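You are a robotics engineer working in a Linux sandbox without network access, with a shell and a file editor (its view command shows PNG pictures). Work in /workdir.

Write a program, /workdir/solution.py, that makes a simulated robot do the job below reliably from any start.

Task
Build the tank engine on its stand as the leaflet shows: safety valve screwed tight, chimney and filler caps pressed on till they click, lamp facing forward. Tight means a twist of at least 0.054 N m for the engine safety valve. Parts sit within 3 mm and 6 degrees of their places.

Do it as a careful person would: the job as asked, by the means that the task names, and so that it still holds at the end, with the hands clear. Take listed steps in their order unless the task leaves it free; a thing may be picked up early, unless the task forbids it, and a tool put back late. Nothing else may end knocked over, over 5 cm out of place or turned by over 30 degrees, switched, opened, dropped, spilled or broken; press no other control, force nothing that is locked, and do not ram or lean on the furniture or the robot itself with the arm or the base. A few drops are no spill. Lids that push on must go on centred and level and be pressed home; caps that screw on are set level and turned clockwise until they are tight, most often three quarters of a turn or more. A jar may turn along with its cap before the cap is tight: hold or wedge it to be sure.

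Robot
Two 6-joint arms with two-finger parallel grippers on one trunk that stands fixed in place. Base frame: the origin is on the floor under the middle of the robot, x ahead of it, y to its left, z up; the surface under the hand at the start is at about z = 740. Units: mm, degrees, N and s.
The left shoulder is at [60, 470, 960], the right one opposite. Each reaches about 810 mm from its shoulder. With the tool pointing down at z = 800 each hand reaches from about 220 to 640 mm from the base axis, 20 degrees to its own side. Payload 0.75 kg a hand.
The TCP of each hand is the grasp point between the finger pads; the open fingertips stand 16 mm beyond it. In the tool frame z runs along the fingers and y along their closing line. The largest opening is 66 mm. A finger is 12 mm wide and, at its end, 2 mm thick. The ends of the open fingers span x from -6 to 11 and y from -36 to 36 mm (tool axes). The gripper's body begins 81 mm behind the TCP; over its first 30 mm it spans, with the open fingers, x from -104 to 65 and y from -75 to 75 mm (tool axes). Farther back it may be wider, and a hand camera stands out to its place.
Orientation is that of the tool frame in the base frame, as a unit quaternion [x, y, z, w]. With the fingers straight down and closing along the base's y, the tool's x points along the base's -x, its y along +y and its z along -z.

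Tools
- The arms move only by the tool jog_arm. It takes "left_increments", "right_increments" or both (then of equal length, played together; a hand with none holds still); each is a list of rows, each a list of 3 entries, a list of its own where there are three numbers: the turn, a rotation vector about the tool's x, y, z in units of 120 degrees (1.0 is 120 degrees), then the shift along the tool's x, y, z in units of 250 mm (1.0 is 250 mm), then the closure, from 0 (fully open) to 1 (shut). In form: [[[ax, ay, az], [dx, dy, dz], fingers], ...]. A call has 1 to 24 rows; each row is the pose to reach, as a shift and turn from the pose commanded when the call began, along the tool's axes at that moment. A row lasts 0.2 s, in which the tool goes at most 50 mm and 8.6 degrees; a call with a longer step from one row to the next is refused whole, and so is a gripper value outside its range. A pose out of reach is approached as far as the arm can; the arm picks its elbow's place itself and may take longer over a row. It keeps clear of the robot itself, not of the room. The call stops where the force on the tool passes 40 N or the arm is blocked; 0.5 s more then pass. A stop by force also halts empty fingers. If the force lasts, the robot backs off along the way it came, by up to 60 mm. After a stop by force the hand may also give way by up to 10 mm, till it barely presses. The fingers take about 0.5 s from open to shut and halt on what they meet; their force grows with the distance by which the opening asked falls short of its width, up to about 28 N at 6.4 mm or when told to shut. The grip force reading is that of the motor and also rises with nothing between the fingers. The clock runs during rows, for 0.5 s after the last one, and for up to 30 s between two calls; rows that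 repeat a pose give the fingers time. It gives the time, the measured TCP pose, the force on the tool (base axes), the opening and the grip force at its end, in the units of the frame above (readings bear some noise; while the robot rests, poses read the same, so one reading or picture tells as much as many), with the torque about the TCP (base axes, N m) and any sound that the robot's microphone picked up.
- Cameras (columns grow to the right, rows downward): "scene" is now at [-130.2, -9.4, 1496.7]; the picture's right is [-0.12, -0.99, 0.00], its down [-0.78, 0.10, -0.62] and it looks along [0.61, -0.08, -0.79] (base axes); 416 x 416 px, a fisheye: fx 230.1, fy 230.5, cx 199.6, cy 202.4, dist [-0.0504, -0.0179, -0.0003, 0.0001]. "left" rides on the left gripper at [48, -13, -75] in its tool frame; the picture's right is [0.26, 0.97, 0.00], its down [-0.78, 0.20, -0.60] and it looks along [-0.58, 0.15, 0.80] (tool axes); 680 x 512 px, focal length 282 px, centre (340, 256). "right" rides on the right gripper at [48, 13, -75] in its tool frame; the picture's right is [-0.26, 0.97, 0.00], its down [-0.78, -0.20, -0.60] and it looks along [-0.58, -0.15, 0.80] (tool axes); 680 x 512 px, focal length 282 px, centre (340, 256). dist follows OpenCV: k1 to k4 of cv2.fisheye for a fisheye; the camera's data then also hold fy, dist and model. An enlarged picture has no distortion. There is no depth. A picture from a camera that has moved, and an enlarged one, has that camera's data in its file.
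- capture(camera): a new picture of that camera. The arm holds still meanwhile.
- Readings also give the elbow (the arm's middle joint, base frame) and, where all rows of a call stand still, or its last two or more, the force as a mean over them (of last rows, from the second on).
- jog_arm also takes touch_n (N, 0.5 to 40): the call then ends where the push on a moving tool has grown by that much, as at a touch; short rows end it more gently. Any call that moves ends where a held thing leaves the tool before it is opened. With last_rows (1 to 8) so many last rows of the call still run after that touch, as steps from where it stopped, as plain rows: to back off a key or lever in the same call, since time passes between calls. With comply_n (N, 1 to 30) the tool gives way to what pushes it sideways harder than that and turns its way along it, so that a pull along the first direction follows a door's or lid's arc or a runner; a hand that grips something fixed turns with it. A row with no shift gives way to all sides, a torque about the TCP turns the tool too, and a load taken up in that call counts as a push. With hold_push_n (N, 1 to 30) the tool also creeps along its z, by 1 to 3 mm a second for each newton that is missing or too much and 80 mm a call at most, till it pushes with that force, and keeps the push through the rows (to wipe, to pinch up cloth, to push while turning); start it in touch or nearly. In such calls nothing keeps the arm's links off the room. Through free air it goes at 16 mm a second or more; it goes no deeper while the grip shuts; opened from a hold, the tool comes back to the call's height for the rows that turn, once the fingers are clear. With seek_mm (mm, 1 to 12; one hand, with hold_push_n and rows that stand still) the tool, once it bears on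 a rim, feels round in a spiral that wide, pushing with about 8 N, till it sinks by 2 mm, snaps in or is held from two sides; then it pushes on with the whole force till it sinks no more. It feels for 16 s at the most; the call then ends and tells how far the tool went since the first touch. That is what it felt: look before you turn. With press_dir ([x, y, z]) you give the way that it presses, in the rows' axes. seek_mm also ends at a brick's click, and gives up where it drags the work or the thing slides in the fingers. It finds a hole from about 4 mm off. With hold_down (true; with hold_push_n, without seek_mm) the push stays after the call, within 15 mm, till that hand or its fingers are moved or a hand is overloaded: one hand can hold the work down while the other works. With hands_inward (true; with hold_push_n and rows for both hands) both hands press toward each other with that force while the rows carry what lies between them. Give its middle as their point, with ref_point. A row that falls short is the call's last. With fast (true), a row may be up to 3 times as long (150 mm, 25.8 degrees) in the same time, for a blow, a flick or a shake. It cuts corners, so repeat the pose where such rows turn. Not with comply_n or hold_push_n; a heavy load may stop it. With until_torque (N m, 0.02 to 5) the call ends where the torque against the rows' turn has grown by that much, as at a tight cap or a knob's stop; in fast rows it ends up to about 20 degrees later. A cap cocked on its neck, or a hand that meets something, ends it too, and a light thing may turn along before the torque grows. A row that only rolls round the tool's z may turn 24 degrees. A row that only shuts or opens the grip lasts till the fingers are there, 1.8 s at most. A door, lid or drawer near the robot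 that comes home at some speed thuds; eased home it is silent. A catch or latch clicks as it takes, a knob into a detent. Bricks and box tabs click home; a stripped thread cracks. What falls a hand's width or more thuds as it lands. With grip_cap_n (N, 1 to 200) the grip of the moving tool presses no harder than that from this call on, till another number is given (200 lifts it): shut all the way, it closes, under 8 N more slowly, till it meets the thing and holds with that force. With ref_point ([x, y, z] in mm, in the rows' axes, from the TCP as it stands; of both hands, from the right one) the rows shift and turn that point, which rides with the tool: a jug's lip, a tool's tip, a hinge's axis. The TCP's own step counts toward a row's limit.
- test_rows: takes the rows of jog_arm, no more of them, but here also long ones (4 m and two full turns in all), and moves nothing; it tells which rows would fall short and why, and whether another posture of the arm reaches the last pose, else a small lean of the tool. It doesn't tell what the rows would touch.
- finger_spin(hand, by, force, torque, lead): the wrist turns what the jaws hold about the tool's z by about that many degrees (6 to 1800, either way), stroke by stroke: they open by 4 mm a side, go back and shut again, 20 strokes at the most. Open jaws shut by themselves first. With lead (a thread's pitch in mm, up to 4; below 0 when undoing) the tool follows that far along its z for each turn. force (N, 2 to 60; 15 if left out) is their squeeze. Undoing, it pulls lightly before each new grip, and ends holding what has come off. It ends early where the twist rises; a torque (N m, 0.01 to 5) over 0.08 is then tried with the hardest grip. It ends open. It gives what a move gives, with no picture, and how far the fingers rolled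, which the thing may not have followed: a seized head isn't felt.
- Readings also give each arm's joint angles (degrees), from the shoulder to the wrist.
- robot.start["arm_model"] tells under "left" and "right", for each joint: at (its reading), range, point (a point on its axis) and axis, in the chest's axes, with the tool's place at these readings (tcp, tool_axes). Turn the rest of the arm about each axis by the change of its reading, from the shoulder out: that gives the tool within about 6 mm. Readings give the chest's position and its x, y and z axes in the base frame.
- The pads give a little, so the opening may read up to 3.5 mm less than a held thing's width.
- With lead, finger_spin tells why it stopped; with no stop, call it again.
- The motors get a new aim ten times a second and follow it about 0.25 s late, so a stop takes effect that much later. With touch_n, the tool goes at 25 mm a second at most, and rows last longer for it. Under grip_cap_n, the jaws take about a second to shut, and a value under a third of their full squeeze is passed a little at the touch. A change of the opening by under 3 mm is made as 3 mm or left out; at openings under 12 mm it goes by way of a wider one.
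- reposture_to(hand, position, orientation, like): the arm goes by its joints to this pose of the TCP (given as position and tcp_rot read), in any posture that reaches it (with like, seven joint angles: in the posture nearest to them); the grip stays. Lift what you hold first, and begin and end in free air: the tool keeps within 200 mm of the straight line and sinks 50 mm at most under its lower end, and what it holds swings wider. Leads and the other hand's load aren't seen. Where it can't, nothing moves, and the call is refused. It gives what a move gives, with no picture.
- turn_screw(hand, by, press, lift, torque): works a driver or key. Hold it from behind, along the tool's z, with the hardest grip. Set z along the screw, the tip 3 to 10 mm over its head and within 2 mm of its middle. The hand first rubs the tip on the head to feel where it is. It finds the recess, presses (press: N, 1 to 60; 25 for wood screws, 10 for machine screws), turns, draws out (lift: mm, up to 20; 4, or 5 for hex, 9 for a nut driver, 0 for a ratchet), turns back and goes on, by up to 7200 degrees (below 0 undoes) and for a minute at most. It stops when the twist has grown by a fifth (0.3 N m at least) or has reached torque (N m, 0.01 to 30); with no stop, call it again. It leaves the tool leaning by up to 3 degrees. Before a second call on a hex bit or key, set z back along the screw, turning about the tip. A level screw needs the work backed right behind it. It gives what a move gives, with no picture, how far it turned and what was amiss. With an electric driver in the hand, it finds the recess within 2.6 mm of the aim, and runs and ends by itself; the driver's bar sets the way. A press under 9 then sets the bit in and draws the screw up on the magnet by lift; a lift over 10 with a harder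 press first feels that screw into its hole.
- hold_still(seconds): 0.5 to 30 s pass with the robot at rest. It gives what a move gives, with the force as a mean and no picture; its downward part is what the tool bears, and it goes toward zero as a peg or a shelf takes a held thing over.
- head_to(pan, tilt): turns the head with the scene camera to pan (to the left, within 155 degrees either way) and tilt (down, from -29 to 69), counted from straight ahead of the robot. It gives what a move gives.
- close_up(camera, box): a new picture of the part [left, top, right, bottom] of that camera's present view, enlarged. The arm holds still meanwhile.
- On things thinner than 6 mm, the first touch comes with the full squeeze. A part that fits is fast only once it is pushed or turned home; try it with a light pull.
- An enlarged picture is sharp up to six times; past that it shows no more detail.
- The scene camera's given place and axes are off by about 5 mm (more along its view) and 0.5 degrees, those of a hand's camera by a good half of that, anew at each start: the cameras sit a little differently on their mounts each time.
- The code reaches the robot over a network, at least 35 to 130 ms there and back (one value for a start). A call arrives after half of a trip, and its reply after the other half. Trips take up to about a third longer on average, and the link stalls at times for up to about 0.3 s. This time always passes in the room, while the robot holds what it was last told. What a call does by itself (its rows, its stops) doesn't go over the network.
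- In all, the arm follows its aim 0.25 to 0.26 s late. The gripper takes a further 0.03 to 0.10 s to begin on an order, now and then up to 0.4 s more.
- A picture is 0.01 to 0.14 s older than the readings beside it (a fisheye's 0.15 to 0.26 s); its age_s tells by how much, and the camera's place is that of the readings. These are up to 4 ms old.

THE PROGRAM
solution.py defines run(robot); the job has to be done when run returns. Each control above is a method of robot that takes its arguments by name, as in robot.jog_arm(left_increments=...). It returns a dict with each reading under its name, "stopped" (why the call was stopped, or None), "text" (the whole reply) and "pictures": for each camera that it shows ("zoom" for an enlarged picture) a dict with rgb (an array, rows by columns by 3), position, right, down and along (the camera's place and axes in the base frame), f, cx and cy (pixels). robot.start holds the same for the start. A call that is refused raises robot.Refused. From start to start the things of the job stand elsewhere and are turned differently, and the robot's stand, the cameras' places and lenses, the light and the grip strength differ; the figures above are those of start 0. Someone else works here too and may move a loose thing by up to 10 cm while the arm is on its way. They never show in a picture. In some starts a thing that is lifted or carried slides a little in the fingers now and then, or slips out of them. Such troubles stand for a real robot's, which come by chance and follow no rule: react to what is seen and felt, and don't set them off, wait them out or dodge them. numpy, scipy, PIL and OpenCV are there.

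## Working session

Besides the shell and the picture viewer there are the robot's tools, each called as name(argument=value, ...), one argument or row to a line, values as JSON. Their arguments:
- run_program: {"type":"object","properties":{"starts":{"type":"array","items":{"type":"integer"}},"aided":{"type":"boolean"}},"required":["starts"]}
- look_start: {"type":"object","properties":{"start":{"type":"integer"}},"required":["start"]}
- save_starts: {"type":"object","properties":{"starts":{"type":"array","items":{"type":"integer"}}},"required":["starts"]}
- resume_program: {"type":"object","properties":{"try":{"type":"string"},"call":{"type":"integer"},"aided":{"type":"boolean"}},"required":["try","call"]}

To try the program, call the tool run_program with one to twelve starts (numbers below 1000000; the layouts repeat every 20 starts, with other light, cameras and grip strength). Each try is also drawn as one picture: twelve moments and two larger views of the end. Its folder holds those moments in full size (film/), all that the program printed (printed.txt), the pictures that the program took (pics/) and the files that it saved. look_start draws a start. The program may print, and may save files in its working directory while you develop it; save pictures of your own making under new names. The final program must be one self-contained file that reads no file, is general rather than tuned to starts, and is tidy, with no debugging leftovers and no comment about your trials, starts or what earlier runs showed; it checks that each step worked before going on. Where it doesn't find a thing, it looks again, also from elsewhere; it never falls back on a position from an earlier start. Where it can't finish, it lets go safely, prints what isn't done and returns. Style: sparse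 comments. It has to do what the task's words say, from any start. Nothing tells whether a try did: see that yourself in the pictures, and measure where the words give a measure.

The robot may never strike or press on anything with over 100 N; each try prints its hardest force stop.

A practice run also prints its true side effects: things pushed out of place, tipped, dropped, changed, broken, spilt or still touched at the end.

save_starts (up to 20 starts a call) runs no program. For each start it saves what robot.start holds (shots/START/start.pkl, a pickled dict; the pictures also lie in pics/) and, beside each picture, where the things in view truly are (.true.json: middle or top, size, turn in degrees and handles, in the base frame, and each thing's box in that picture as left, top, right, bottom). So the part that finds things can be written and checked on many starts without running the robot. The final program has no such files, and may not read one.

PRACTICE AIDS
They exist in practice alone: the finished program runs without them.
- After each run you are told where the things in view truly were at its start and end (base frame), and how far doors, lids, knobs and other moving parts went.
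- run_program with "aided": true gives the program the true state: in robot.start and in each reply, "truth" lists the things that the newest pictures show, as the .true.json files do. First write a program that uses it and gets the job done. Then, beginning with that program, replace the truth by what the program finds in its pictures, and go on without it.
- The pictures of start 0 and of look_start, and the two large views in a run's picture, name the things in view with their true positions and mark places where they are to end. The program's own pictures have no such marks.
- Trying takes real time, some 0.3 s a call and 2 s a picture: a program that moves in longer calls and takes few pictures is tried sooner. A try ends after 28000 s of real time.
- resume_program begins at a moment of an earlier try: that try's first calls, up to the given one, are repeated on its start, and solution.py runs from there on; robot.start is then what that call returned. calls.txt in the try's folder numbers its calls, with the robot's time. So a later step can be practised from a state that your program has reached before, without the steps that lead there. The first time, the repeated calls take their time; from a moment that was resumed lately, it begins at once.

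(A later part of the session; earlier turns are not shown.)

```bash
cd /workdir && cat src/a_base.py src/b_shape.py src/c_models.py
```

```text
"""Builds the model tank engine on its stand, in the order of its leaflet."""
from collections import namedtuple
from functools import cache

import cv2
import numpy as np
from scipy.linalg import block_diag
from scipy.spatial import ConvexHull
from scipy.spatial.transform import Rotation

HANDS = ("left", "right")
UP = np.array([0.0, 0.0, 1.0])
RANDOM = np.random.default_rng(1)


# ---------------------------------------------------------------- frames

def rot(vector):
    """Rotation matrix (or a stack of them) of a rotation vector in degrees."""
    vector = np.array(vector, float)
    return Rotation.from_rotvec(vector.reshape(-1, 3), degrees=True).as_matrix().reshape(vector.shape + (3,))


def rotvec(matrix):
    return Rotation.from_matrix(matrix).as_rotvec(degrees=True)


def about(axis, angle):
    return rot(np.multiply.outer(angle, np.eye(3)["xyz".index(axis)]))


def frame(R=np.eye(3), p=(0, 0, 0)):
    R, p = np.asarray(R, float), np.asarray(p, float)
    T = np.zeros(np.broadcast_shapes(R.shape[:-2], p.shape[:-1]) + (4, 4))
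    T[..., :3, :3], T[..., :3, 3], T[..., 3, 3] = R, p, 1
    return T


def shift(x, y=None, z=None):
    return frame(p=x if y is None else (x, y, z))


def inv(T):
    R = np.swapaxes(T[..., :3, :3], -1, -2)
    return frame(R, -(R @ T[..., :3, 3:])[..., 0])


def apply(T, points):
    return np.asarray(points, float) @ T[:3, :3].T + T[:3, 3]


def unit(v):
    return v / np.maximum(norm(v), 1e-12)[..., None]


def norm(v):
    return np.sqrt(np.sum(np.square(v), -1))


def angle(a, b):
    return np.degrees(np.arccos(np.clip(np.sum(unit(a) * unit(b), -1), -1, 1)))


def swing(a, b):
    """The smallest rotation that takes direction a to b."""
    axis = np.cross(a, b)
    if norm(axis) < 1e-9:
        axis = np.cross(a, np.eye(3)[np.argmin(np.abs(a))])
    return rot(unit(axis) * angle(a, b))


def turned(T, R, point):
    return frame(R, point - R @ point) @ T


def heading(T):
    return np.degrees(np.arctan2(T[1, 0], T[0, 0]))


# ---------------------------------------------------------------- arm kinematics

SHOULDER = {"left": np.array([60, 470, 960.1]), "right": np.array([60, -470, 960.1])}
MIRROR = {"left": np.array([-1, 1, 1, -1, 1, -1]), "right": np.ones(6)}
ELBOW_OFFSET, LINK, WRIST = 59.5, 300.0, 199.7
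UPPER_ARM = np.hypot(ELBOW_OFFSET, LINK)
BEND = np.degrees(np.arctan2(ELBOW_OFFSET, LINK))
Q_LOW = np.array([-120, -60, 26, -150, 14, -170])
Q_HIGH = np.array([120, 69, 155, 150, 121, 170])
DOWN = np.diag([-1.0, 1.0, -1.0])


def chain(hand, q):
    """Tool pose, joint axes and points on them."""
    q = np.asarray(q, float)
    R = np.broadcast_to(np.eye(3), q.shape[:-1] + (3, 3))
    p = np.broadcast_to(SHOULDER[hand], q.shape[:-1] + (3,))
    links = {1: (ELBOW_OFFSET, 0, LINK), 2: (0, 0, LINK), 5: (0, 0, WRIST)}
    axes, points = [], []
    for j, axis in enumerate("zyyzyz"):
        axes.append(R[..., "xyz".index(axis)])
        points.append(p)
        R = R @ about(axis, q[..., j])
        p = p + R @ np.array(links.get(j, (0, 0, 0)), float)
    return frame(R, p), np.stack(axes, -2), np.stack(points, -2)


def forward(hand, q):
    return chain(hand, q)[0]


def jacobian(hand, q):
    """Shift (mm) and turn (degrees) of the tool for a degree of each joint."""
    T, axes, points = chain(hand, q)
    return np.vstack([np.radians(np.cross(axes, T[:3, 3] - points)).T, axes.T])


def joints_for(hand, T):
    """Joint angles for a tool pose, elbow up; out of reach the elbow is straight."""
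    w = T[..., :3, 3] - WRIST * T[..., :3, 2] - SHOULDER[hand]
    q1 = np.degrees(np.arctan2(w[..., 1], w[..., 0]))
    bend = np.arccos(np.clip((np.sum(w * w, -1) - UPPER_ARM ** 2 - LINK ** 2) / (2 * UPPER_ARM * LINK), -1, 1))
    lean = np.arctan2(np.hypot(w[..., 0], w[..., 1]), w[..., 2])
    q2 = np.degrees(lean - np.arctan2(LINK * np.sin(bend), UPPER_ARM + LINK * np.cos(bend))) - BEND
    q3 = np.degrees(bend) + BEND
    M = np.swapaxes(about("z", q1) @ about("y", q2 + q3), -1, -2) @ T[..., :3, :3]
    q4 = np.arctan2(M[..., 1, 2], M[..., 0, 2])
    q5 = np.arccos(np.clip(M[..., 2, 2], -1, 1))
    q6 = np.arctan2(M[..., 2, 1], -M[..., 2, 0])
    return np.stack([q1, q2, q3, np.degrees(q4), np.degrees(q5), np.degrees(q6)], -1)


def joint_room(q):
    """Degrees to the nearest end of the comfortable joint range."""
    return np.minimum(q - Q_LOW, Q_HIGH - q).min(-1)


def camera_mount(hand):
    side = 1 if hand == "right" else -1
    return frame(about("z", 15 * side) @ about("y", -36.65) @ about("z", 90), (48.2, 13.0 * side, -74.6 - 0.5 * side))
from a_base import *


# ---------------------------------------------------------------- shapes made of convex pieces

def box(x0, x1, y0, y1, z0, z1):
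    return np.array([(x, y, z) for x in (x0, x1) for y in (y0, y1) for z in (z0, z1)], float)


def lathe(profile, at=(0, 0, 0), axis="z", sides=28):
    """Corners of a body of revolution; the profile lists (radius, place along the axis)."""
    a = 2 * np.pi * np.arange(sides) / sides
    grow = 1 + (np.pi / sides) ** 2 / 6 if sides > 8 else 1
    p = np.array([(grow * r * np.cos(t), grow * r * np.sin(t), h) for r, h in profile for t in (a if r else [0])])
    return np.roll(p, {"z": 0, "x": 1, "y": 2}[axis], 1) + at


def prism(outline, lo, hi, axis="y"):
    """Corners of an outline drawn out along an axis."""
    return np.array([np.insert(np.array(p, float), "xyz".index(axis), h) for p in outline for h in (lo, hi)])


class Shape:
    """A union of convex pieces, each given by its corners and its paint."""

    def __init__(self, pieces, bevel=0.0):
        self.corners = np.vstack([corners for corners, _ in pieces])
        self.paints, self.bevel = np.array([paint for _, paint in pieces]), bevel
        self.planes, self.balls, self.triangles = [], [], []
        ends, sides, owner, first = [], [], [], 0
        for k, (corners, _) in enumerate(pieces):
            hull = ConvexHull(corners)
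            normals = hull.equations[:, :3]
            self.planes.append(np.unique(hull.equations.round(5) + 0.0, axis=0))
            middle = (corners.min(0) + corners.max(0)) / 2
            self.balls.append(np.r_[middle, norm(corners - middle).max()])
            self.triangles.append((corners[hull.simplices], normals))
            for c in range(3):
                other = hull.neighbors[:, c]
                keep = (other > np.arange(len(other))) & (np.sum(normals * normals[other], 1) < 0.99999)
                ends.append(np.delete(hull.simplices[keep], c, 1) + first)
                sides.append(np.stack([normals[keep], normals[other[keep]]], 1))
                owner.append(np.full(keep.sum(), k))
            first += len(corners)
        self.balls, self.first_corner = np.array(self.balls), np.cumsum([0] + [len(corners) for corners, _ in pieces[:-1]])
        faces = [len(planes) for planes in self.planes]
        self.first_face = np.cumsum(faces) - faces
        self.face_paints, self.face_normals = np.repeat(self.paints, faces), np.vstack(self.planes)[:, :3]
        self.low, self.high = self.corners.min(0), self.corners.max(0)
        self.middle = (self.low + self.high) / 2
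        self.radius = norm(self.corners - self.middle).max()
        ends, sides, owner = np.vstack(ends), np.vstack(sides), np.concatenate(owner)
        count = np.ceil(norm(self.corners[ends[:, 0]] - self.corners[ends[:, 1]]) / 12).astype(int)
        edge = np.repeat(np.arange(len(ends)), count)
        nth = np.arange(len(edge)) - np.repeat(np.cumsum(count) - count, count)
        self.ends, self.sides, self.owner = ends[edge], sides[edge], owner[edge]
        self.span = np.stack([nth, nth + 1], 1) / count[edge, None]
        self.sharp = np.sum(self.sides[:, 0] * self.sides[:, 1], 1) < 0.6
        a, b = self.corners[self.ends[:, 0]], self.corners[self.ends[:, 1]]
        self.segments = a[:, None] + (b - a)[:, None] * self.span[:, :, None]
        self.inset = -bevel * self.sides.sum(1) * (self.sharp & (norm(b - a) > 6))[:, None]
        self._skins = {}

    def depth(self, points, within=1e3):
        """Distance of points from the shape, below 0 inside; never too large."""
        out = np.full(len(points), float(within))
        for planes, ball in zip(self.planes, self.balls):
            near = np.flatnonzero(np.sum((points - ball[:3]) ** 2, 1) < (ball[3] + within) ** 2)
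            if len(near):
                out[near] = np.minimum(out[near], (planes[:, :3] @ points[near].T + planes[:, 3:]).max(0))
        return out

    def cast(self, eye, points):
        """How far along the rays from eye to points (1 at the point) the shape is met, and the face met."""
        rays = points - eye
        hit, face = np.full(len(points), np.inf), np.full(len(points), -1)
        to = self.balls[:, :3] - eye
        along = to @ unit(rays).T
        near = np.sum(to * to, 1)[:, None] - np.maximum(along, 0) ** 2 < self.balls[:, 3:] ** 2
        for k in np.flatnonzero(near.any(1)):
            i = np.flatnonzero(near[k])
            planes = self.planes[k]
            gap = planes[:, :3] @ eye + planes[:, 3]
            closing = -(planes[:, :3] / np.abs(gap + 1e-9)[:, None]) @ rays[i].T
            front = np.flatnonzero(gap > 0)
            if len(front):
                last = closing[front].argmin(0)
                rate = closing[front[last], np.arange(len(i))]
                good = (rate > np.maximum(-closing[gap <= 0].min(0), 1 / hit[i]))
                hit[i[good]], face[i[good]] = 1 / rate[good], self.first_face[k] + front[last[good]]
        return hit, face

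    def skin(self, count):
        """About so many even points of the outside, with their normals, pieces and the area of each."""
        if count not in self._skins:
            corners = np.vstack([t for t, _ in self.triangles])
            normals = np.vstack([n for _, n in self.triangles])
            piece = np.concatenate([np.full(len(n), k) for k, (_, n) in enumerate(self.triangles)])
            area = np.cumsum(norm(np.cross(corners[:, 1] - corners[:, 0], corners[:, 2] - corners[:, 0])) / 2)
            k = np.arange(count) + 0.5
            i = np.searchsorted(area, k / count * area[-1])
            u = (k[:, None] * [0.7548777, 0.5698403]) % 1
            u = np.where(u.sum(1, keepdims=True) > 1, 1 - u, u)
            p = corners[i, 0] + np.einsum("nk,nkj->nj", u, corners[i, 1:] - corners[i, :1])
            out = self.depth(p + 0.05 * normals[i], 1) > 0
            self._skins[count] = p[out], normals[i][out], piece[i][out], area[-1] / count
        return self._skins[count]


class Body:
    """Anything with a pose: a part, a tool or a camera. It rides on its carrier, if it has one."""

    def __init__(self, kind, shape, local, carrier=None):
        self.kind, self.shape, self.local, self.carrier = kind, shape, local, carrier
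        self.rivals = []

    @property
    def T(self):
        return self.carrier.T @ self.local if self.carrier else self.local

    @T.setter
    def T(self, T):
        self.local = inv(self.carrier.T) @ T if self.carrier else T

    @property
    def middle(self):
        return apply(self.T, self.shape.middle) if self.shape else self.T[:3, 3]

    def at(self, T):
        return Body(self.kind, self.shape, T)

    def rides_on(self, other):
        return self is other or (self.carrier is not None and self.carrier.rides_on(other))


def first_hit(eye, points, bodies):
    """How far along the rays from eye to points a body is met, and its paint there."""
    hit, paint = np.full(len(points), np.inf), np.full(len(points), -1)
    rays = unit(points - eye)
    for body in bodies:
        to = body.middle - eye
        i = np.flatnonzero(to @ to - np.maximum(rays @ to, 0) ** 2 < body.shape.radius ** 2)
        if len(i):
            back = inv(body.T)
            t, face = body.shape.cast(apply(back, eye), apply(back, points[i]))
            nearer = t < hit[i]
            hit[i[nearer]], paint[i[nearer]] = t[nearer], body.shape.face_paints[face[nearer]]
    return hit, paint


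def in_sight(eye, points, bodies, slack=0.4):
    return first_hit(eye, points, bodies)[0] > 1 - slack / norm(points - eye)
from b_shape import *


# ---------------------------------------------------------------- the kit: x forward, y left, z up from a part's foot

WOOD, BOARD, SLATE, PAPER, YELLOW, GREEN, BLACK, RED, BLUE, BRASS, COPPER, STEEL, WHITE, CREAM, SPOKES = range(15)
SIDES = (1, -1)
FOOTPLATE_PINS = [(111.0, 0), (88.0, 0), (70.0, 0), (47.0, 0), (-42.0, 0), (91.0, 36.0), (75.0, 36.0), (-77.5, 0)] + [
    (x, s * y) for s in SIDES for x, y in ((33.0, 34.5), (-32.0, 34.5), (-77.5, 35.0), (-110.5, 18.0))]


def bench():
    pieces = [(box(-380.0, 380.0, -110.0, 200.0, -9.0, 0), BOARD), (box(-140.0, 140.0, -42.0, 42.0, 0, 8.0), SLATE),
              (lathe([(10.0, 0), (10.0, 8.8)], (90.0, -80.0, 0)), WOOD)]
    for s in SIDES:
        pieces += [(box(-112.0, 112.0, s * 23.0, s * 28.7, 8.0, 16.0), STEEL),
                   (box(s * 110.0, s * 122.0, -15.0, 15.0, 8.0, 33.8), WOOD)]
        for x, way in ((45.0, 1), (45.0, -1), (-45.0, 1), (-45.0, -1)):
            wedge = [(x + way * 6.8, 16.0), (x + way * 21.0, 16.0), (x + way * 21.0, 24.0), (x + way * 17.8, 24.0)]
            pieces.append((prism(wedge, s * 22.8, s * 28.9), YELLOW))
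    for x in (230.0, 315.0):
        for y in (119.0, 171.0):
            pieces.append((box(x - 21.0, x + 21.0, y - 3.0, y + 3.0, 0, 3.0), WOOD))
            for s in SIDES:
                wedge = [(x + s * 6.8, 3.0), (x + s * 21.0, 3.0), (x + s * 21.0, 11.1), (x + s * 17.8, 11.1)]
                pieces.append((prism(wedge, y - 3.0, y + 3.0), WOOD))
    return pieces


def table():
    return [(box(-625, 625, -560, 240, -39, -9), WOOD)]


def leaflet():
    return [(prism([(0, 0), (150, 274), (210, 0)], -210.5, 210.5), PAPER)]


def wheelset():
    pieces = [(lathe([(3.5, -20.0), (3.5, 20.0)], axis="y", sides=12), STEEL)]
    for s in SIDES:
        pieces += [(lathe([(21.0, s * 20.0), (21.0, s * 21.3)], axis="y", sides=36), STEEL),
                   (lathe([(19.0, s * 21.3), (19.0, s * 28.4)], axis="y", sides=36), STEEL),
                   (lathe([(15.9, s * 28.4), (15.9, s * 28.4 + s / 5)], axis="y"), SPOKES)]
    return pieces


def chassis():
    pieces = [(box(36.0, 120.0, -46.0, 46.0, -2.8, 0), BLACK), (box(-120.0, -26.0, -46.0, 46.0, -2.8, 0), BLACK)]
    for s in SIDES:
        y = s * 16.0, s * 19.0
        pieces += [(box(-26.0, 36.0, s * 16.0, s * 46.0, -2.8, 0), BLACK),
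                   (box(s * 116.0, s * 120.0, -45.0, 45.0, -27.0, -2.8), RED),
                   (lathe([(3.9, s * 120.0), (3.9, s * 127.0)], (0, 0, -15.0), "x", 12), BLACK),
                   (lathe([(9.0, s * 127.0), (9.0, s * 128.5)], (0, 0, -15.0), "x", 20), STEEL),
                   (prism([(-41.5, -2.8), (41.5, -2.8), (41.5, -32), (39, -35.0), (-39, -35.0), (-41.5, -32)], *y), BLACK),
                   (lathe([(8.5, 72.2), (8.5, 99.7)], (0, s * 32.0, -17.0), "x", 16), GREEN)]
        pieces += [(prism([(e * 48.5, -2.8), (e * 116.0, -2.8), (e * 116.0, -18), (e * 72, -35.0), (e * 51, -35.0),
                           (e * 48.5, -32)], *y), BLACK) for e in SIDES]
    return pieces + [(lathe([(2.5, 0), (2.5, 5.3), (1.4, 7.1)], (x, y, 0), sides=12), STEEL) for x, y in FOOTPLATE_PINS]


def toolbox():
    return [(box(-15.0, 15.0, -7.5, 7.5, 0, 15.6), RED), (box(-15.5, 15.5, -8.0, 8.0, 15.6, 17.6), BLACK)]


def tank():
    badge = lathe([(1, -10.7), (1, 10.7)], axis="y", sides=20) * [9.7, 1, 6.0] + [0, 0, 14.8]
    return [(box(-52.5, 52.5, -10.5, 10.5, 0, 29.0), GREEN), (badge, RED),
            (lathe([(3.85, 29.0), (3.85, 34.4), (3.1, 36.0)], (40.0, 0, 0), sides=16), BRASS)]


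def lamp():
    return [(lathe([(7.0, 0), (7.0, 19.0)], sides=20), WHITE), (lathe([(7.0, 19.0), (4.0, 22.0)], sides=20), WHITE),
            (lathe([(4.0, 22.0), (4.0, 25.0)], sides=16), WHITE),
            (lathe([(4.9, 5), (4.9, 8.0), (2.5, 9.2)], (0, 0, 13.0), "x", 16), BRASS)]


def smokebox():
    return [(box(-17.5, 17.5, -18.0, 18.0, 0, 8.0), BLACK), (box(-17.5, 17.5, -16.0, 16.0, 8.0, 20), BLACK),
            (lathe([(24.0, -18.0), (24.0, 18.0)], (0, 0, 36.0), "x", 36), BLACK),
            (lathe([(19.7, 18.0), (19.7, 19.8), (8, 22.2)], (0, 0, 36.0), "x"), BLACK),
            (box(21, 23.2, -1.0, 1.0, 36.0, 45.0), STEEL),
            (lathe([(12.0, 55), (12.0, 61.0)], sides=24), BLACK),
            (lathe([(4.8, 61.0), (4.8, 69.2), (3.8, 71.0)], sides=16), COPPER)]


def boiler():
    pieces = [(lathe([(21.0, -57.0), (21.0, 57.0)], (0, 0, 36.0), "x", 36), GREEN),
              (box(36.0, 52.0, -15.0, 15.0, 0, 22), BLACK), (box(-56.9, -33.0, -15.0, 15.0, 0, 22), BLACK),
              (lathe([(11.0, 52), (11.0, 58.0)], (37.0, 0, 0), sides=24), GREEN),
              (lathe([(4.0, 58.0), (4.0, 65.2), (2.9, 67.0)], (37.0, 0, 0), sides=16), COPPER),
              (lathe([(13.0, 51), (13.0, 58.0)], (3.0, 0, 0), sides=24), GREEN),
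              (lathe([(6.5, 58.0), (6.5, 65.2), (5.4, 67.0)], (3.0, 0, 0), sides=16), COPPER),
              (lathe([(8.0, 55), (8.0, 65.5)], (-33.0, 0, 0), sides=20), COPPER)]
    return pieces + [(lathe([(21.3, x - 1.6), (21.3, x + 1.6)], (0, 0, 36.0), "x", 36), BRASS)
                     for x in (-54.5, -16.5, 19.5, 54.5)]


def valve():
    return [(lathe([(2.9, -6.8), (3.5, -6.0), (3.5, 0)], sides=16), BRASS),
            (lathe([(8.66, 0), (8.66, 5.0)], sides=6), BRASS),
            (lathe([(6.5, 5.0), (8.0, 7.0), (8.0, 21.0), (6.7, 22.2)], sides=24), BRASS),
            (lathe([(5.5, 22.2), (5.5, 23.8)], sides=16), STEEL)]


def sand_dome():
    return [(lathe([(10.95, 0), (10.95, 0.8), (10.4, 3.0)]), GREEN),
            (lathe([(10.4, 3.0), (10.4, 13.0), (9.65, 15.6), (7.4, 18.1), (4.0, 19.7)]), GREEN),
            (lathe([(4.0, 19.7), (4.0, 21.7), (0, 22.6)], sides=16), BRASS)]


def steam_dome():
    return [(lathe([(13.4, 0), (13.4, 0.5), (12.45, 3.0)]), BRASS),
            (lathe([(12.45, 3.0), (12.45, 17.0), (11.85, 21.0), (9.2, 24.2), (4.7, 26.3), (0, 27.0)]), BRASS)]


def bunker():
    return [(box(-9.25, 9.25, -30.0, 30.0, 0, 36.0), GREEN), (box(-7, 7, -28, 28, 36.0, 39), BLACK)]


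def gas_tank():
    return [(lathe([(12.0, 0), (12.75, 0.8), (12.75, 38.0), (8.5, 43.0)]), BLUE),
            (lathe([(2.8, 43.0), (2.8, 48.9)], sides=12), BLUE)]


def cab():
    pieces = []
    for s in SIDES:
        y = s * 41.5, s * 44.0
        pieces += [(box(s * 20.0, s * 22.5, -44.0, 44.0, 0, 84.0), GREEN), (box(-20.0, 20.0, *y, 0, 41.8), GREEN),
                   (box(-20.0, 20.0, *y, 76.0, 84.0), GREEN), (box(-20.0, 20.0, s * 28.0, s * 41.5, 0, 5.2), BLACK),
                   (box(-14.5, 14.5, s * 41.5, s * 45.0, 41.8, 42.8), BRASS)]
        for e in SIDES:
            pieces += [(box(e * 14.5, e * 20.0, *y, 41.8, 76.0), GREEN),
                       (lathe([(10.1, s * 19.6), (10.1, s * 22.9)], (0, e * 27.0, 66.0), "x", 20), BRASS)]
    return pieces


def roof():
    arch = [(y, 6.2 + 1.3 + 7.2 * (1 - (y / 48.0) ** 2)) for y in np.linspace(-48.0, 48.0, 11)]
    return [(prism(arch + [(-48.0, 6.2), (48.0, 6.2)], -26.5, 26.5, "x"), CREAM),
            (box(-8.9, 8.9, -8.9, 8.9, 14, 24.8), BLACK), (box(-18, 18, -40, 40, 0, 6.2), BLACK)]


def cap():
    return [(lathe([(7.5, 0), (7.5, 10.4), (6.5, 12.2)], sides=24), BRASS),
            (lathe([(6.5, 12.2), (6.5, 12.2 + 1 / 8)], sides=24), BRASS)]


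def chimney():
    return [(lathe([(12.0, 0), (12.0, 0.7), (7.75, 6.6)]), BLACK), (lathe([(7.75, 6.6), (7.75, 37.8)], sides=24), BLACK),
            (lathe([(7.75, 37.8), (10.8, 42.6), (10.8, 45.5)]), COPPER), (lathe([(8.95, 45.5), (8.95, 48.0)]), COPPER)]


def finger():
    """The finger on the tool's +y side, shut."""
    blade = np.vstack([box(-2.2, 7.8, 0.05, 1.45, 17.0, 17.0), box(-23.8, 20.1, 6.0, 29.5, -45.5, -45.5)])
    base = [(-23.8, -45.5), (20.1, -45.5), (19.0, -57.5), (19.0, -80), (-6.1, -80), (-25.1, -53.5)]
    return [(blade, BLACK), (lathe([(8.8, 6.7), (8.8, 25.3)], (18.5, 0, -49.8), "y", 24), BLACK),
            (prism(base, 6.3, 25.3), BLACK)]


def palm():
    return [(box(-27, 37, -77.5, 77.5, -108, -77), BLACK), (box(35, 72, -30, 30, -100, -63.5), BLACK),
            (prism([(-25, -108), (-25, -135), (-68, -147), (-108, -128), (-98, -102)], -28, 28), BLACK),
            (box(-34, 34, -34, 34, -235, -108), BLACK)]


def shroud():
    """More than all that a hand may hide."""
    return [(np.vstack([box(-20, 25, -50, 50, 30, 30), box(-45, 85, -95, 95, -150, -60)]), BLACK),
            (box(-130, 50, -50, 50, -250, -80), BLACK)]


def limb():
    return [(lathe([(50, -45), (50, LINK + 45)], sides=8), BLACK)]


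MODELS = {"wheelset": wheelset, "chassis": chassis, "toolbox": toolbox, "tank": tank, "lamp": lamp,
          "smokebox": smokebox, "boiler": boiler, "valve": valve, "sand dome": sand_dome, "steam dome": steam_dome,
          "bunker": bunker, "gas tank": gas_tank, "cab": cab, "roof": roof, "cap": cap, "chimney": chimney,
          "bench": bench, "table": table, "leaflet": leaflet, "finger": finger, "palm": palm,
          "shroud": shroud, "limb": limb}
SHAPES = {kind: Shape(model(), 0 if kind == "finger" else 0.15) for kind, model in MODELS.items()}
SHAPES["board"], SHAPES["fixtures"] = Shape(bench()[:1]), Shape(bench()[1:])
SHAPES["other finger"] = Shape([(corners * [1, -1, 1], paint) for corners, paint in finger()])

# Large and telling parts come first: what they explain can't be taken for a small one.
KIT = {"chassis": 1, "cab": 1, "boiler": 1, "tank": 2, "roof": 1, "smokebox": 1, "bunker": 1, "gas tank": 1, "wheelset": 2,
       "chimney": 1, "steam dome": 1, "toolbox": 1, "sand dome": 1, "valve": 1, "lamp": 1, "cap": 2}
ROUND = ("gas tank", "chimney", "steam dome", "sand dome", "valve", "cap")
TWO_WAY = ("toolbox", "bunker", "cab", "roof")
```

```bash
cd /workdir && cat src/d_vision.py
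```

```text
from c_models import *


# ---------------------------------------------------------------- pictures

TONE_AXES = np.array([[0.3, 0.5, 0.2], [1.5, -1.5, 0], [0.75, 0.75, -1.5]], np.float32)
BOARD_RGB, TABLE_RGB = np.float32([150, 156, 138]), np.float32([208, 178, 127])
# Each paint is a mixture of Gaussians in tone: weight, mean and the lower triangle of the covariance's root.
PAINTS = {
    WOOD: [(0.88, 5.25, 0.21, 0.54, 0.13, -0.01, 0.04, -0.02, 0.03, 0.05),
           (0.12, 4.59, 0.3, 0.69, 0.22, 0, 0.04, 0.01, 0.05, 0.07)],
    BOARD: [(0.97, 5.1, -0.05, 0.14, 0.13, 0, 0.02, 0, 0, 0.03),
            (0.03, 4.36, -0.04, 0.15, 0.35, -0.01, 0.04, 0.01, 0.01, 0.04)],
    SLATE: [(1, 4.98, -0.03, -0.02, 0.21, 0.01, 0.03, 0, 0.01, 0.04)],
    PAPER: [(1, 5.4, 0.03, 0.08, 0.18, 0, 0.04, 0, 0.02, 0.05)],
    YELLOW: [(1, 4.88, 0.34, 1.78, 0.24, -0.04, 0.04, 0.02, 0.04, 0.2)],
    GREEN: [(0.67, 4.46, -0.76, 0.19, 0.27, 0.03, 0.19, -0.03, 0, 0.05),
            (0.33, 4.18, -0.51, 0.36, 0.25, 0.05, 0.19, 0.07, 0.07, 0.09)],
    BLACK: [(0.58, 4.34, 0.02, 0.05, 0.32, 0, 0.03, -0.01, 0, 0.04),
            (0.27, 3.82, 0.01, 0.13, 0.29, 0.03, 0.07, 0.02, 0.03, 0.06),
            (0.15, 3.94, 0.16, 0.34, 0.24, 0.03, 0.07, 0.05, 0.1, 0.07)],
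    RED: [(0.88, 4.06, 1.27, 0.85, 0.15, 0.03, 0.28, 0.02, 0.14, 0.05),
          (0.12, 4.51, 0.97, 0.71, 0.41, -0.21, 0.3, -0.23, 0.16, 0.06)],
    BLUE: [(1, 4.47, -0.61, -0.96, 0.19, -0.02, 0.13, 0, 0.11, 0.05)],
    BRASS: [(0.65, 4.93, 0.26, 1.14, 0.17, 0.01, 0.05, -0.04, 0.03, 0.07),
            (0.19, 5.36, 0.13, 0.68, 0.19, -0.06, 0.05, -0.22, 0.15, 0.12),
            (0.16, 4.73, 0.43, 1.45, 0.17, 0, 0.06, 0.02, 0.08, 0.08)],
    COPPER: [(0.76, 4.85, 0.57, 0.89, 0.24, -0.08, 0.09, -0.12, 0.08, 0.07),
             (0.24, 4.38, 0.52, 0.98, 0.23, -0.03, 0.16, 0, 0.03, 0.13)],
    STEEL: [(0.73, 5.03, 0, 0.05, 0.35, 0.01, 0.03, 0, 0.03, 0.06),
            (0.27, 4.87, 0.06, 0.26, 0.15, 0.03, 0.1, 0.04, 0.14, 0.06)],
    WHITE: [(0.89, 5.19, 0.04, 0.16, 0.25, -0.01, 0.03, -0.04, 0.01, 0.04),
            (0.11, 4.97, 0.09, 0.26, 0.16, 0.01, 0.04, 0, 0.04, 0.04)],
    CREAM: [(1, 5.41, 0.05, 0.17, 0.11, 0, 0.03, -0.01, 0.01, 0.04)],
    SPOKES: [(0.78, 4.06, 1.12, 0.76, 0.25, -0.05, 0.23, -0.02, 0.13, 0.06),
             (0.22, 3.79, 0.63, 0.51, 0.2, 0.01, 0.36, 0.01, 0.22, 0.08)],
}


def tone(rgb):
    """Log brightness and two opponent colours."""
    return np.log(rgb + np.float32(16)) @ TONE_AXES.T


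def paint_table():
    """For each paint and each of 64^3 colours, how well they agree, from 0 to 1."""
    tones = tone(np.indices((64, 64, 64), np.float32).reshape(3, -1).T * 4 + 2)
    density = np.zeros((len(PAINTS), len(tones)), np.float32)
    for paint, mixture in PAINTS.items():
        for weight, *numbers in mixture:
            root = np.zeros((3, 3))
            root[np.tril_indices(3)] = numbers[3:]
            far = np.sum(((tones - numbers[:3]) @ np.linalg.inv(root).T) ** 2, 1)
            density[paint] += weight / np.linalg.det(root) * (1 + far / 12) ** -7.5
    density /= density + 0.08 * density.max(0) + 1
    return density


PAINT_TABLE = paint_table()


def shade(rgb):
    r, g, b = np.moveaxis(np.minimum(rgb, 255).astype(np.int32) >> 2, -1, 0)
    return r << 12 | g << 6 | b


def paint_chance(rgb, paint):
    return np.where(paint < 0, 0.5, PAINT_TABLE[paint, shade(rgb)])


class Camera(Body):
    def __init__(self, local, carrier=None):
        super().__init__("camera", None, local, carrier)
        self.balance = np.ones(3, np.float32)


class View:
    """A pinhole picture, the camera that took it and what else stood in its way."""

    def __init__(self, rgb, f, centre, camera, screens=()):
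        self.levels, self.f, self.centre = [rgb], f, np.array(centre, float)
        self.camera, self.screens = camera, list(screens)
        self.size = np.array(rgb.shape[1::-1])

    @property
    def eye(self):
        return self.camera.T[:3, 3]

    def project(self, points):
        T = self.camera.T
        c = (points - T[:3, 3]) @ T[:3, :3]
        return c[..., :2] / np.maximum(c[..., 2:], 1e-3) * self.f + self.centre

    def rays(self, uv):
        flat = (np.asarray(uv, float) - self.centre) / self.f
        return unit(np.insert(flat, 2, 1, -1) @ self.camera.T[:3, :3].T)

    def holds(self, uv, margin=2):
        return np.all((uv > margin) & (uv < self.size - margin), -1)

    def colours(self, uv, step=1.0):
        """Colours at a grid of pixels that lie about a step apart."""
        level = int(np.clip(np.log2(step * 1.2), 0, 4))
        while len(self.levels) <= level:
            self.levels.append(cv2.pyrDown(self.levels[-1]))
        at = ((uv - 0.5) / 2 ** level).astype(np.float32).reshape(len(uv), -1, 2)
        rgb = cv2.remap(self.levels[level], at, None, cv2.INTER_LINEAR, borderMode=cv2.BORDER_REPLICATE)
        return rgb.reshape(uv.shape[:-1] + (3,)) * self.camera.balance


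# ---------------------------------------------------------------- fitting bodies to the edges in pictures

class Edges(namedtuple("Edges", "offsets weights step noise worth")):
    """For each sample of an outline, the likeliest edges across it in a picture."""

    def chances(self, moved, blur):
        width = np.maximum(blur * self.step, 1.3 * self.noise)
        return self.weights * np.exp(-0.5 * ((self.offsets - moved[..., None]) / width[:, None]) ** 2)

    def match(self, moved, blur):
        """The likely offset of each sample's edge, and the belief in it, once the samples have moved."""
        chances = self.chances(moved, blur)
        total = chances.sum(-1)
        return np.sum(chances * self.offsets, -1) / (total + 1e-12), total / (total + 0.06)


class Outline:
    """Even samples of the edges that a body shows to a camera."""

    def __init__(self, body, view, others, count):
        shape, T = body.shape, body.T
        eye = apply(inv(T), view.eye)
        start, run = shape.segments[:, 0], shape.segments[:, 1] - shape.segments[:, 0]
        facing = np.einsum("nkj,nj->nk", shape.sides, eye - start) > 0
        k = np.flatnonzero(np.where(shape.sharp, facing.any(1), facing[:, 0] != facing[:, 1]))
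        k = k[view.holds(view.project(apply(T, start[k] + run[k] / 2)))]
        ray = start[k] - eye
        length = np.cumsum(norm(np.cross(run[k], ray)) / np.sum(ray * ray, 1))
        total = length[-1] if len(k) else 0
        count = min(count, int(total * view.f / 2))
        place = (np.arange(count) + 0.5) / max(count, 1) * total
        i = np.searchsorted(length, place)
        k, share = k[i], 1 - (length[i] - place) / np.diff(length, prepend=0)[i]
        points = start[k] + run[k] * share[:, None] + shape.inset[k]
        across = unit(np.cross(run[k], points - eye))
        across *= np.where(np.einsum("nkj,nj->n", shape.sides[k], across) < 0, -1, 1)[:, None]
        distance = norm(points - eye)
        both = points - shape.inset[k] + across * np.array([-0.1, 0.1])[:, None, None]
        hit, face = (x.reshape(2, -1) for x in shape.cast(eye, both.reshape(-1, 3)))
        paints = np.where(face < 0, -1, shape.face_paints[face])
        behind = (hit[1] - 1) * distance
        flush = np.sum(shape.face_normals[face[0]] * shape.face_normals[face[1]], 1) > 0.75
        seam = flush & (paints[0] == paints[1]) & (behind < 1.5)
        keep = np.flatnonzero((behind > -1) & (face[0] >= 0) & ~seam)
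        points = apply(T, points[keep])
        hit, paint = first_hit(view.eye, apply(T, both[1, keep]), others)
        beyond = (hit - 1) * distance[keep]
        outer = np.where(beyond < behind[keep], paint, paints[1, keep])
        clear = (beyond > -1) & view.holds(view.project(points), 3)
        keep = keep[clear]
        self.body, self.view, self.segment, self.share = body, view, k[keep], share[keep]
        self.points, self.across, self.distance = points[clear], across[keep] @ T[:3, :3].T, distance[keep]
        self.inner, self.outer = paints[0, keep], outer[clear]
        self.spacing = total / max(count, 1) * self.distance

    def search(self, reach):
        """Looks across each sample for the three likeliest edges: their offsets (mm) and weights."""
        view, n = self.view, len(self.points)
        uv = view.project(self.points)
        sideways = view.project(self.points + 0.1 * self.across) * 10 - uv * 10
        tangent = unit(np.cross(self.across, self.points - view.eye))
        lengthways = view.project(self.points + 0.1 * tangent) * 10 - uv * 10
        pixel = 1 / norm(sideways)
        step = np.maximum(reach * self.distance / np.median(self.distance) / 10, 0.7 * pixel)
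        grid = (uv[:, None, None] + np.arange(-14, 15)[:, None] * (sideways * step[:, None])[:, None, None]
                + np.array([-1.5, 0, 1.5])[:, None, None] * (lengthways * step[:, None])[:, None, None])
        rgb = view.colours(grid, np.median(step / pixel))
        mean = (rgb[:, 0] + rgb[:, 1] + rgb[:, 2]) / 3
        line = mean @ TONE_AXES.T
        slope = norm(line[:, 4:] + 2 * line[:, 3:-1] - 2 * line[:, 1:-3] - line[:, :-4]) / 3
        skew = norm((rgb[:, 2, 3:-3] - rgb[:, 0, 3:-3]) @ TONE_AXES.T) * 0.8
        before, here, after = slope[:, :-2], slope[:, 1:-1], slope[:, 2:]
        faint = 0.055 * (line[:, :-6, 0] + line[:, 6:, 0] + 40)
        weight = (here > before) * (here >= after) * here ** 2 / (here ** 2 + faint ** 2)
        weight *= (here ** 2 / (here ** 2 + skew ** 2 + 1e-9)) ** 2 * view.holds(grid[:, 1, 3:-3])
        own = paint_chance(mean, self.inner[:, None])
        weight *= (0.2 + 0.8 * own[:, :-6]) * (1 - 0.7 * own[:, 6:] * (self.inner != self.outer)[:, None])
        best = np.arange(n)[:, None], np.argsort(-weight, 1)[:, :3]
        fine = (before - after)[best] / np.minimum(2 * (before - 2 * here + after)[best], -1e-9)
        self.edges = Edges((best[1] - 11 + np.clip(fine, -1, 1)) * step[:, None], weight[best], step,
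                           np.hypot(0.1, np.maximum(0.4 * pixel, 0.3 * step)),
                           np.minimum(self.spacing / 3, 1) * np.minimum(0.7 / pixel, 1) ** 3)
        return self

    def borne_out(self, blur=1.0):
        """The length of the edges that lie where they should."""
        return self.spacing @ self.edges.match(np.zeros(len(self.points)), blur)[1]

    def lever(self, body):
        """How far the samples move across for a shift (mm) and a turn (degrees) of a body."""
        sign = self.body.rides_on(body) - self.view.camera.rides_on(body)
        return sign * np.hstack([self.across, np.radians(np.cross(self.points - body.middle, self.across))])


def leeway(shift_mm, turn_deg, axes=np.eye(3)):
    """Covariance of a pose, from spreads along some axes."""
    basis = np.kron(np.eye(2), axes)
    return basis @ np.diag(np.r_[np.broadcast_to(shift_mm, 3), np.broadcast_to(turn_deg, 3)] ** 2.0) @ basis.T


def offset(body, T):
    """Shift of a body's middle, and its turn, from another pose of it."""
    return np.r_[body.middle - body.at(T).middle, rotvec(body.T[:3, :3] @ T[:3, :3].T)]


def nudge(body, change):
    body.T = shift(change[:3]) @ turned(body.T, rot(change[3:]), body.middle)


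def outlines(views, seen, others, reach, count):
    found = []
    for view in views:
        for body in seen:
            screens = [b for b in (*seen, *others, *view.screens) if b is not body]
            line = Outline(body, view, screens, count)
            if len(line.points) > 5:
                found.append(line.search(reach))
    return found


def fit(views, seen, free, others=(), reaches=(4, 2, 1), count=260, homes=None, guesses=0):
    """Moves the free bodies, each within its leeway, till the edges of the seen ones lie on those in the views.

    Of so many guesses the best are followed up. Returns the covariance of each free body's pose."""
    bodies = list(free)
    homes = {body: body.local for body in bodies} | (homes or {})
    spread = block_diag(*[free[body] for body in bodies])
    prior = np.linalg.inv(spread)
    for reach in reaches:
        lines = outlines(views, seen, others, reach, count)
        if not lines:
            break
        edges = Edges(*[np.concatenate([getattr(line.edges, name) for line in lines]) for name in Edges._fields])
        lever = np.vstack([np.hstack([line.lever(body) for body in bodies]) for line in lines])
        away = np.concatenate([offset(b, b.carrier.T @ homes[b] if b.carrier else homes[b]) for b in bodies])

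        def merit(changes, blur):
            seen_so = np.log(edges.chances(changes @ lever.T, blur).sum(-1) + 0.06) @ edges.worth
            return seen_so - 0.5 * np.sum((changes + away) @ prior * (changes + away), -1)

        changes = np.zeros((1, len(prior)))
        if guesses:
            tries = 1.5 * RANDOM.multivariate_normal(np.zeros(len(prior)), spread, guesses) - away
            changes = np.vstack([changes, tries[np.argsort(-merit(tries, 2.5))[:11]]])
        for blur in (5, 3.5, 2.5, 1.7, 1.2, 0.8, 0.8)[2 if guesses else 0:]:
            offsets, belief = edges.match(changes @ lever.T, blur)
            pulls = lever.T * (belief * edges.worth / (edges.noise ** 2 + (0.5 * blur * edges.step) ** 2))[:, None]
            normals = prior + pulls @ lever
            changes = np.linalg.solve(normals, pulls @ offsets[..., None] - (prior @ away)[:, None])[..., 0]
        best, guesses = np.argmax(merit(changes, 1)), 0
        spread = np.linalg.inv(normals[best])
        for k, body in enumerate(bodies):
            nudge(body, changes[best, 6 * k:6 * k + 6])
    return {body: spread[6 * k:6 * k + 6, 6 * k:6 * k + 6] for k, body in enumerate(bodies)}


Evidence = namedtuple("Evidence", "total match share")


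def evidence(views, body, others):
    """How much speaks for a body at its pose, how well it matches (0 to 1) and how much of it is in sight."""
    points, normals, piece, area = body.shape.skin(1500)
    points, normals, paints = apply(body.T, points), normals @ body.T[:3, :3].T, body.shape.paints[piece]
    total, painted, edged, share = 0.0, np.zeros(2), np.zeros(2), 0.0
    for view in views:
        screens = [b for b in (*others, *view.screens) if b is not body]
        facing = np.sum(normals * unit(view.eye - points), 1)
        i = np.flatnonzero(facing > 0.15)
        i = i[in_sight(view.eye, points[i], [body])]
        hit, behind = first_hit(view.eye, points[i], screens)
        uv = view.project(points[i])
        weight = facing[i] * area * (hit > 1 - 1.5 / norm(points[i] - view.eye)) * view.holds(uv)
        share = max(share, weight.sum() / (facing[i].sum() * area + 1e-9))
        if weight.sum() == 0:
            continue
        rgb = view.colours(uv[:, None])[:, 0]
        own = paint_chance(rgb, paints[i])
        rare = (np.bincount(paints[i], facing[i]) / facing[i].sum() + 0.03)[paints[i]] ** -0.5
        total += weight * rare @ (own - 0.5 * paint_chance(rgb, behind) - 0.35) / 3
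        painted += weight @ own, weight.sum()
        for line in outlines([view], [body], screens, 1.2, 300):
            total += line.borne_out() - 0.4 * line.spacing.sum()
            edged += line.borne_out(), line.spacing.sum()
    return Evidence(total, np.sqrt(painted[0] * edged[0] / (painted[1] * edged[1] + 1e-9)), share)
```

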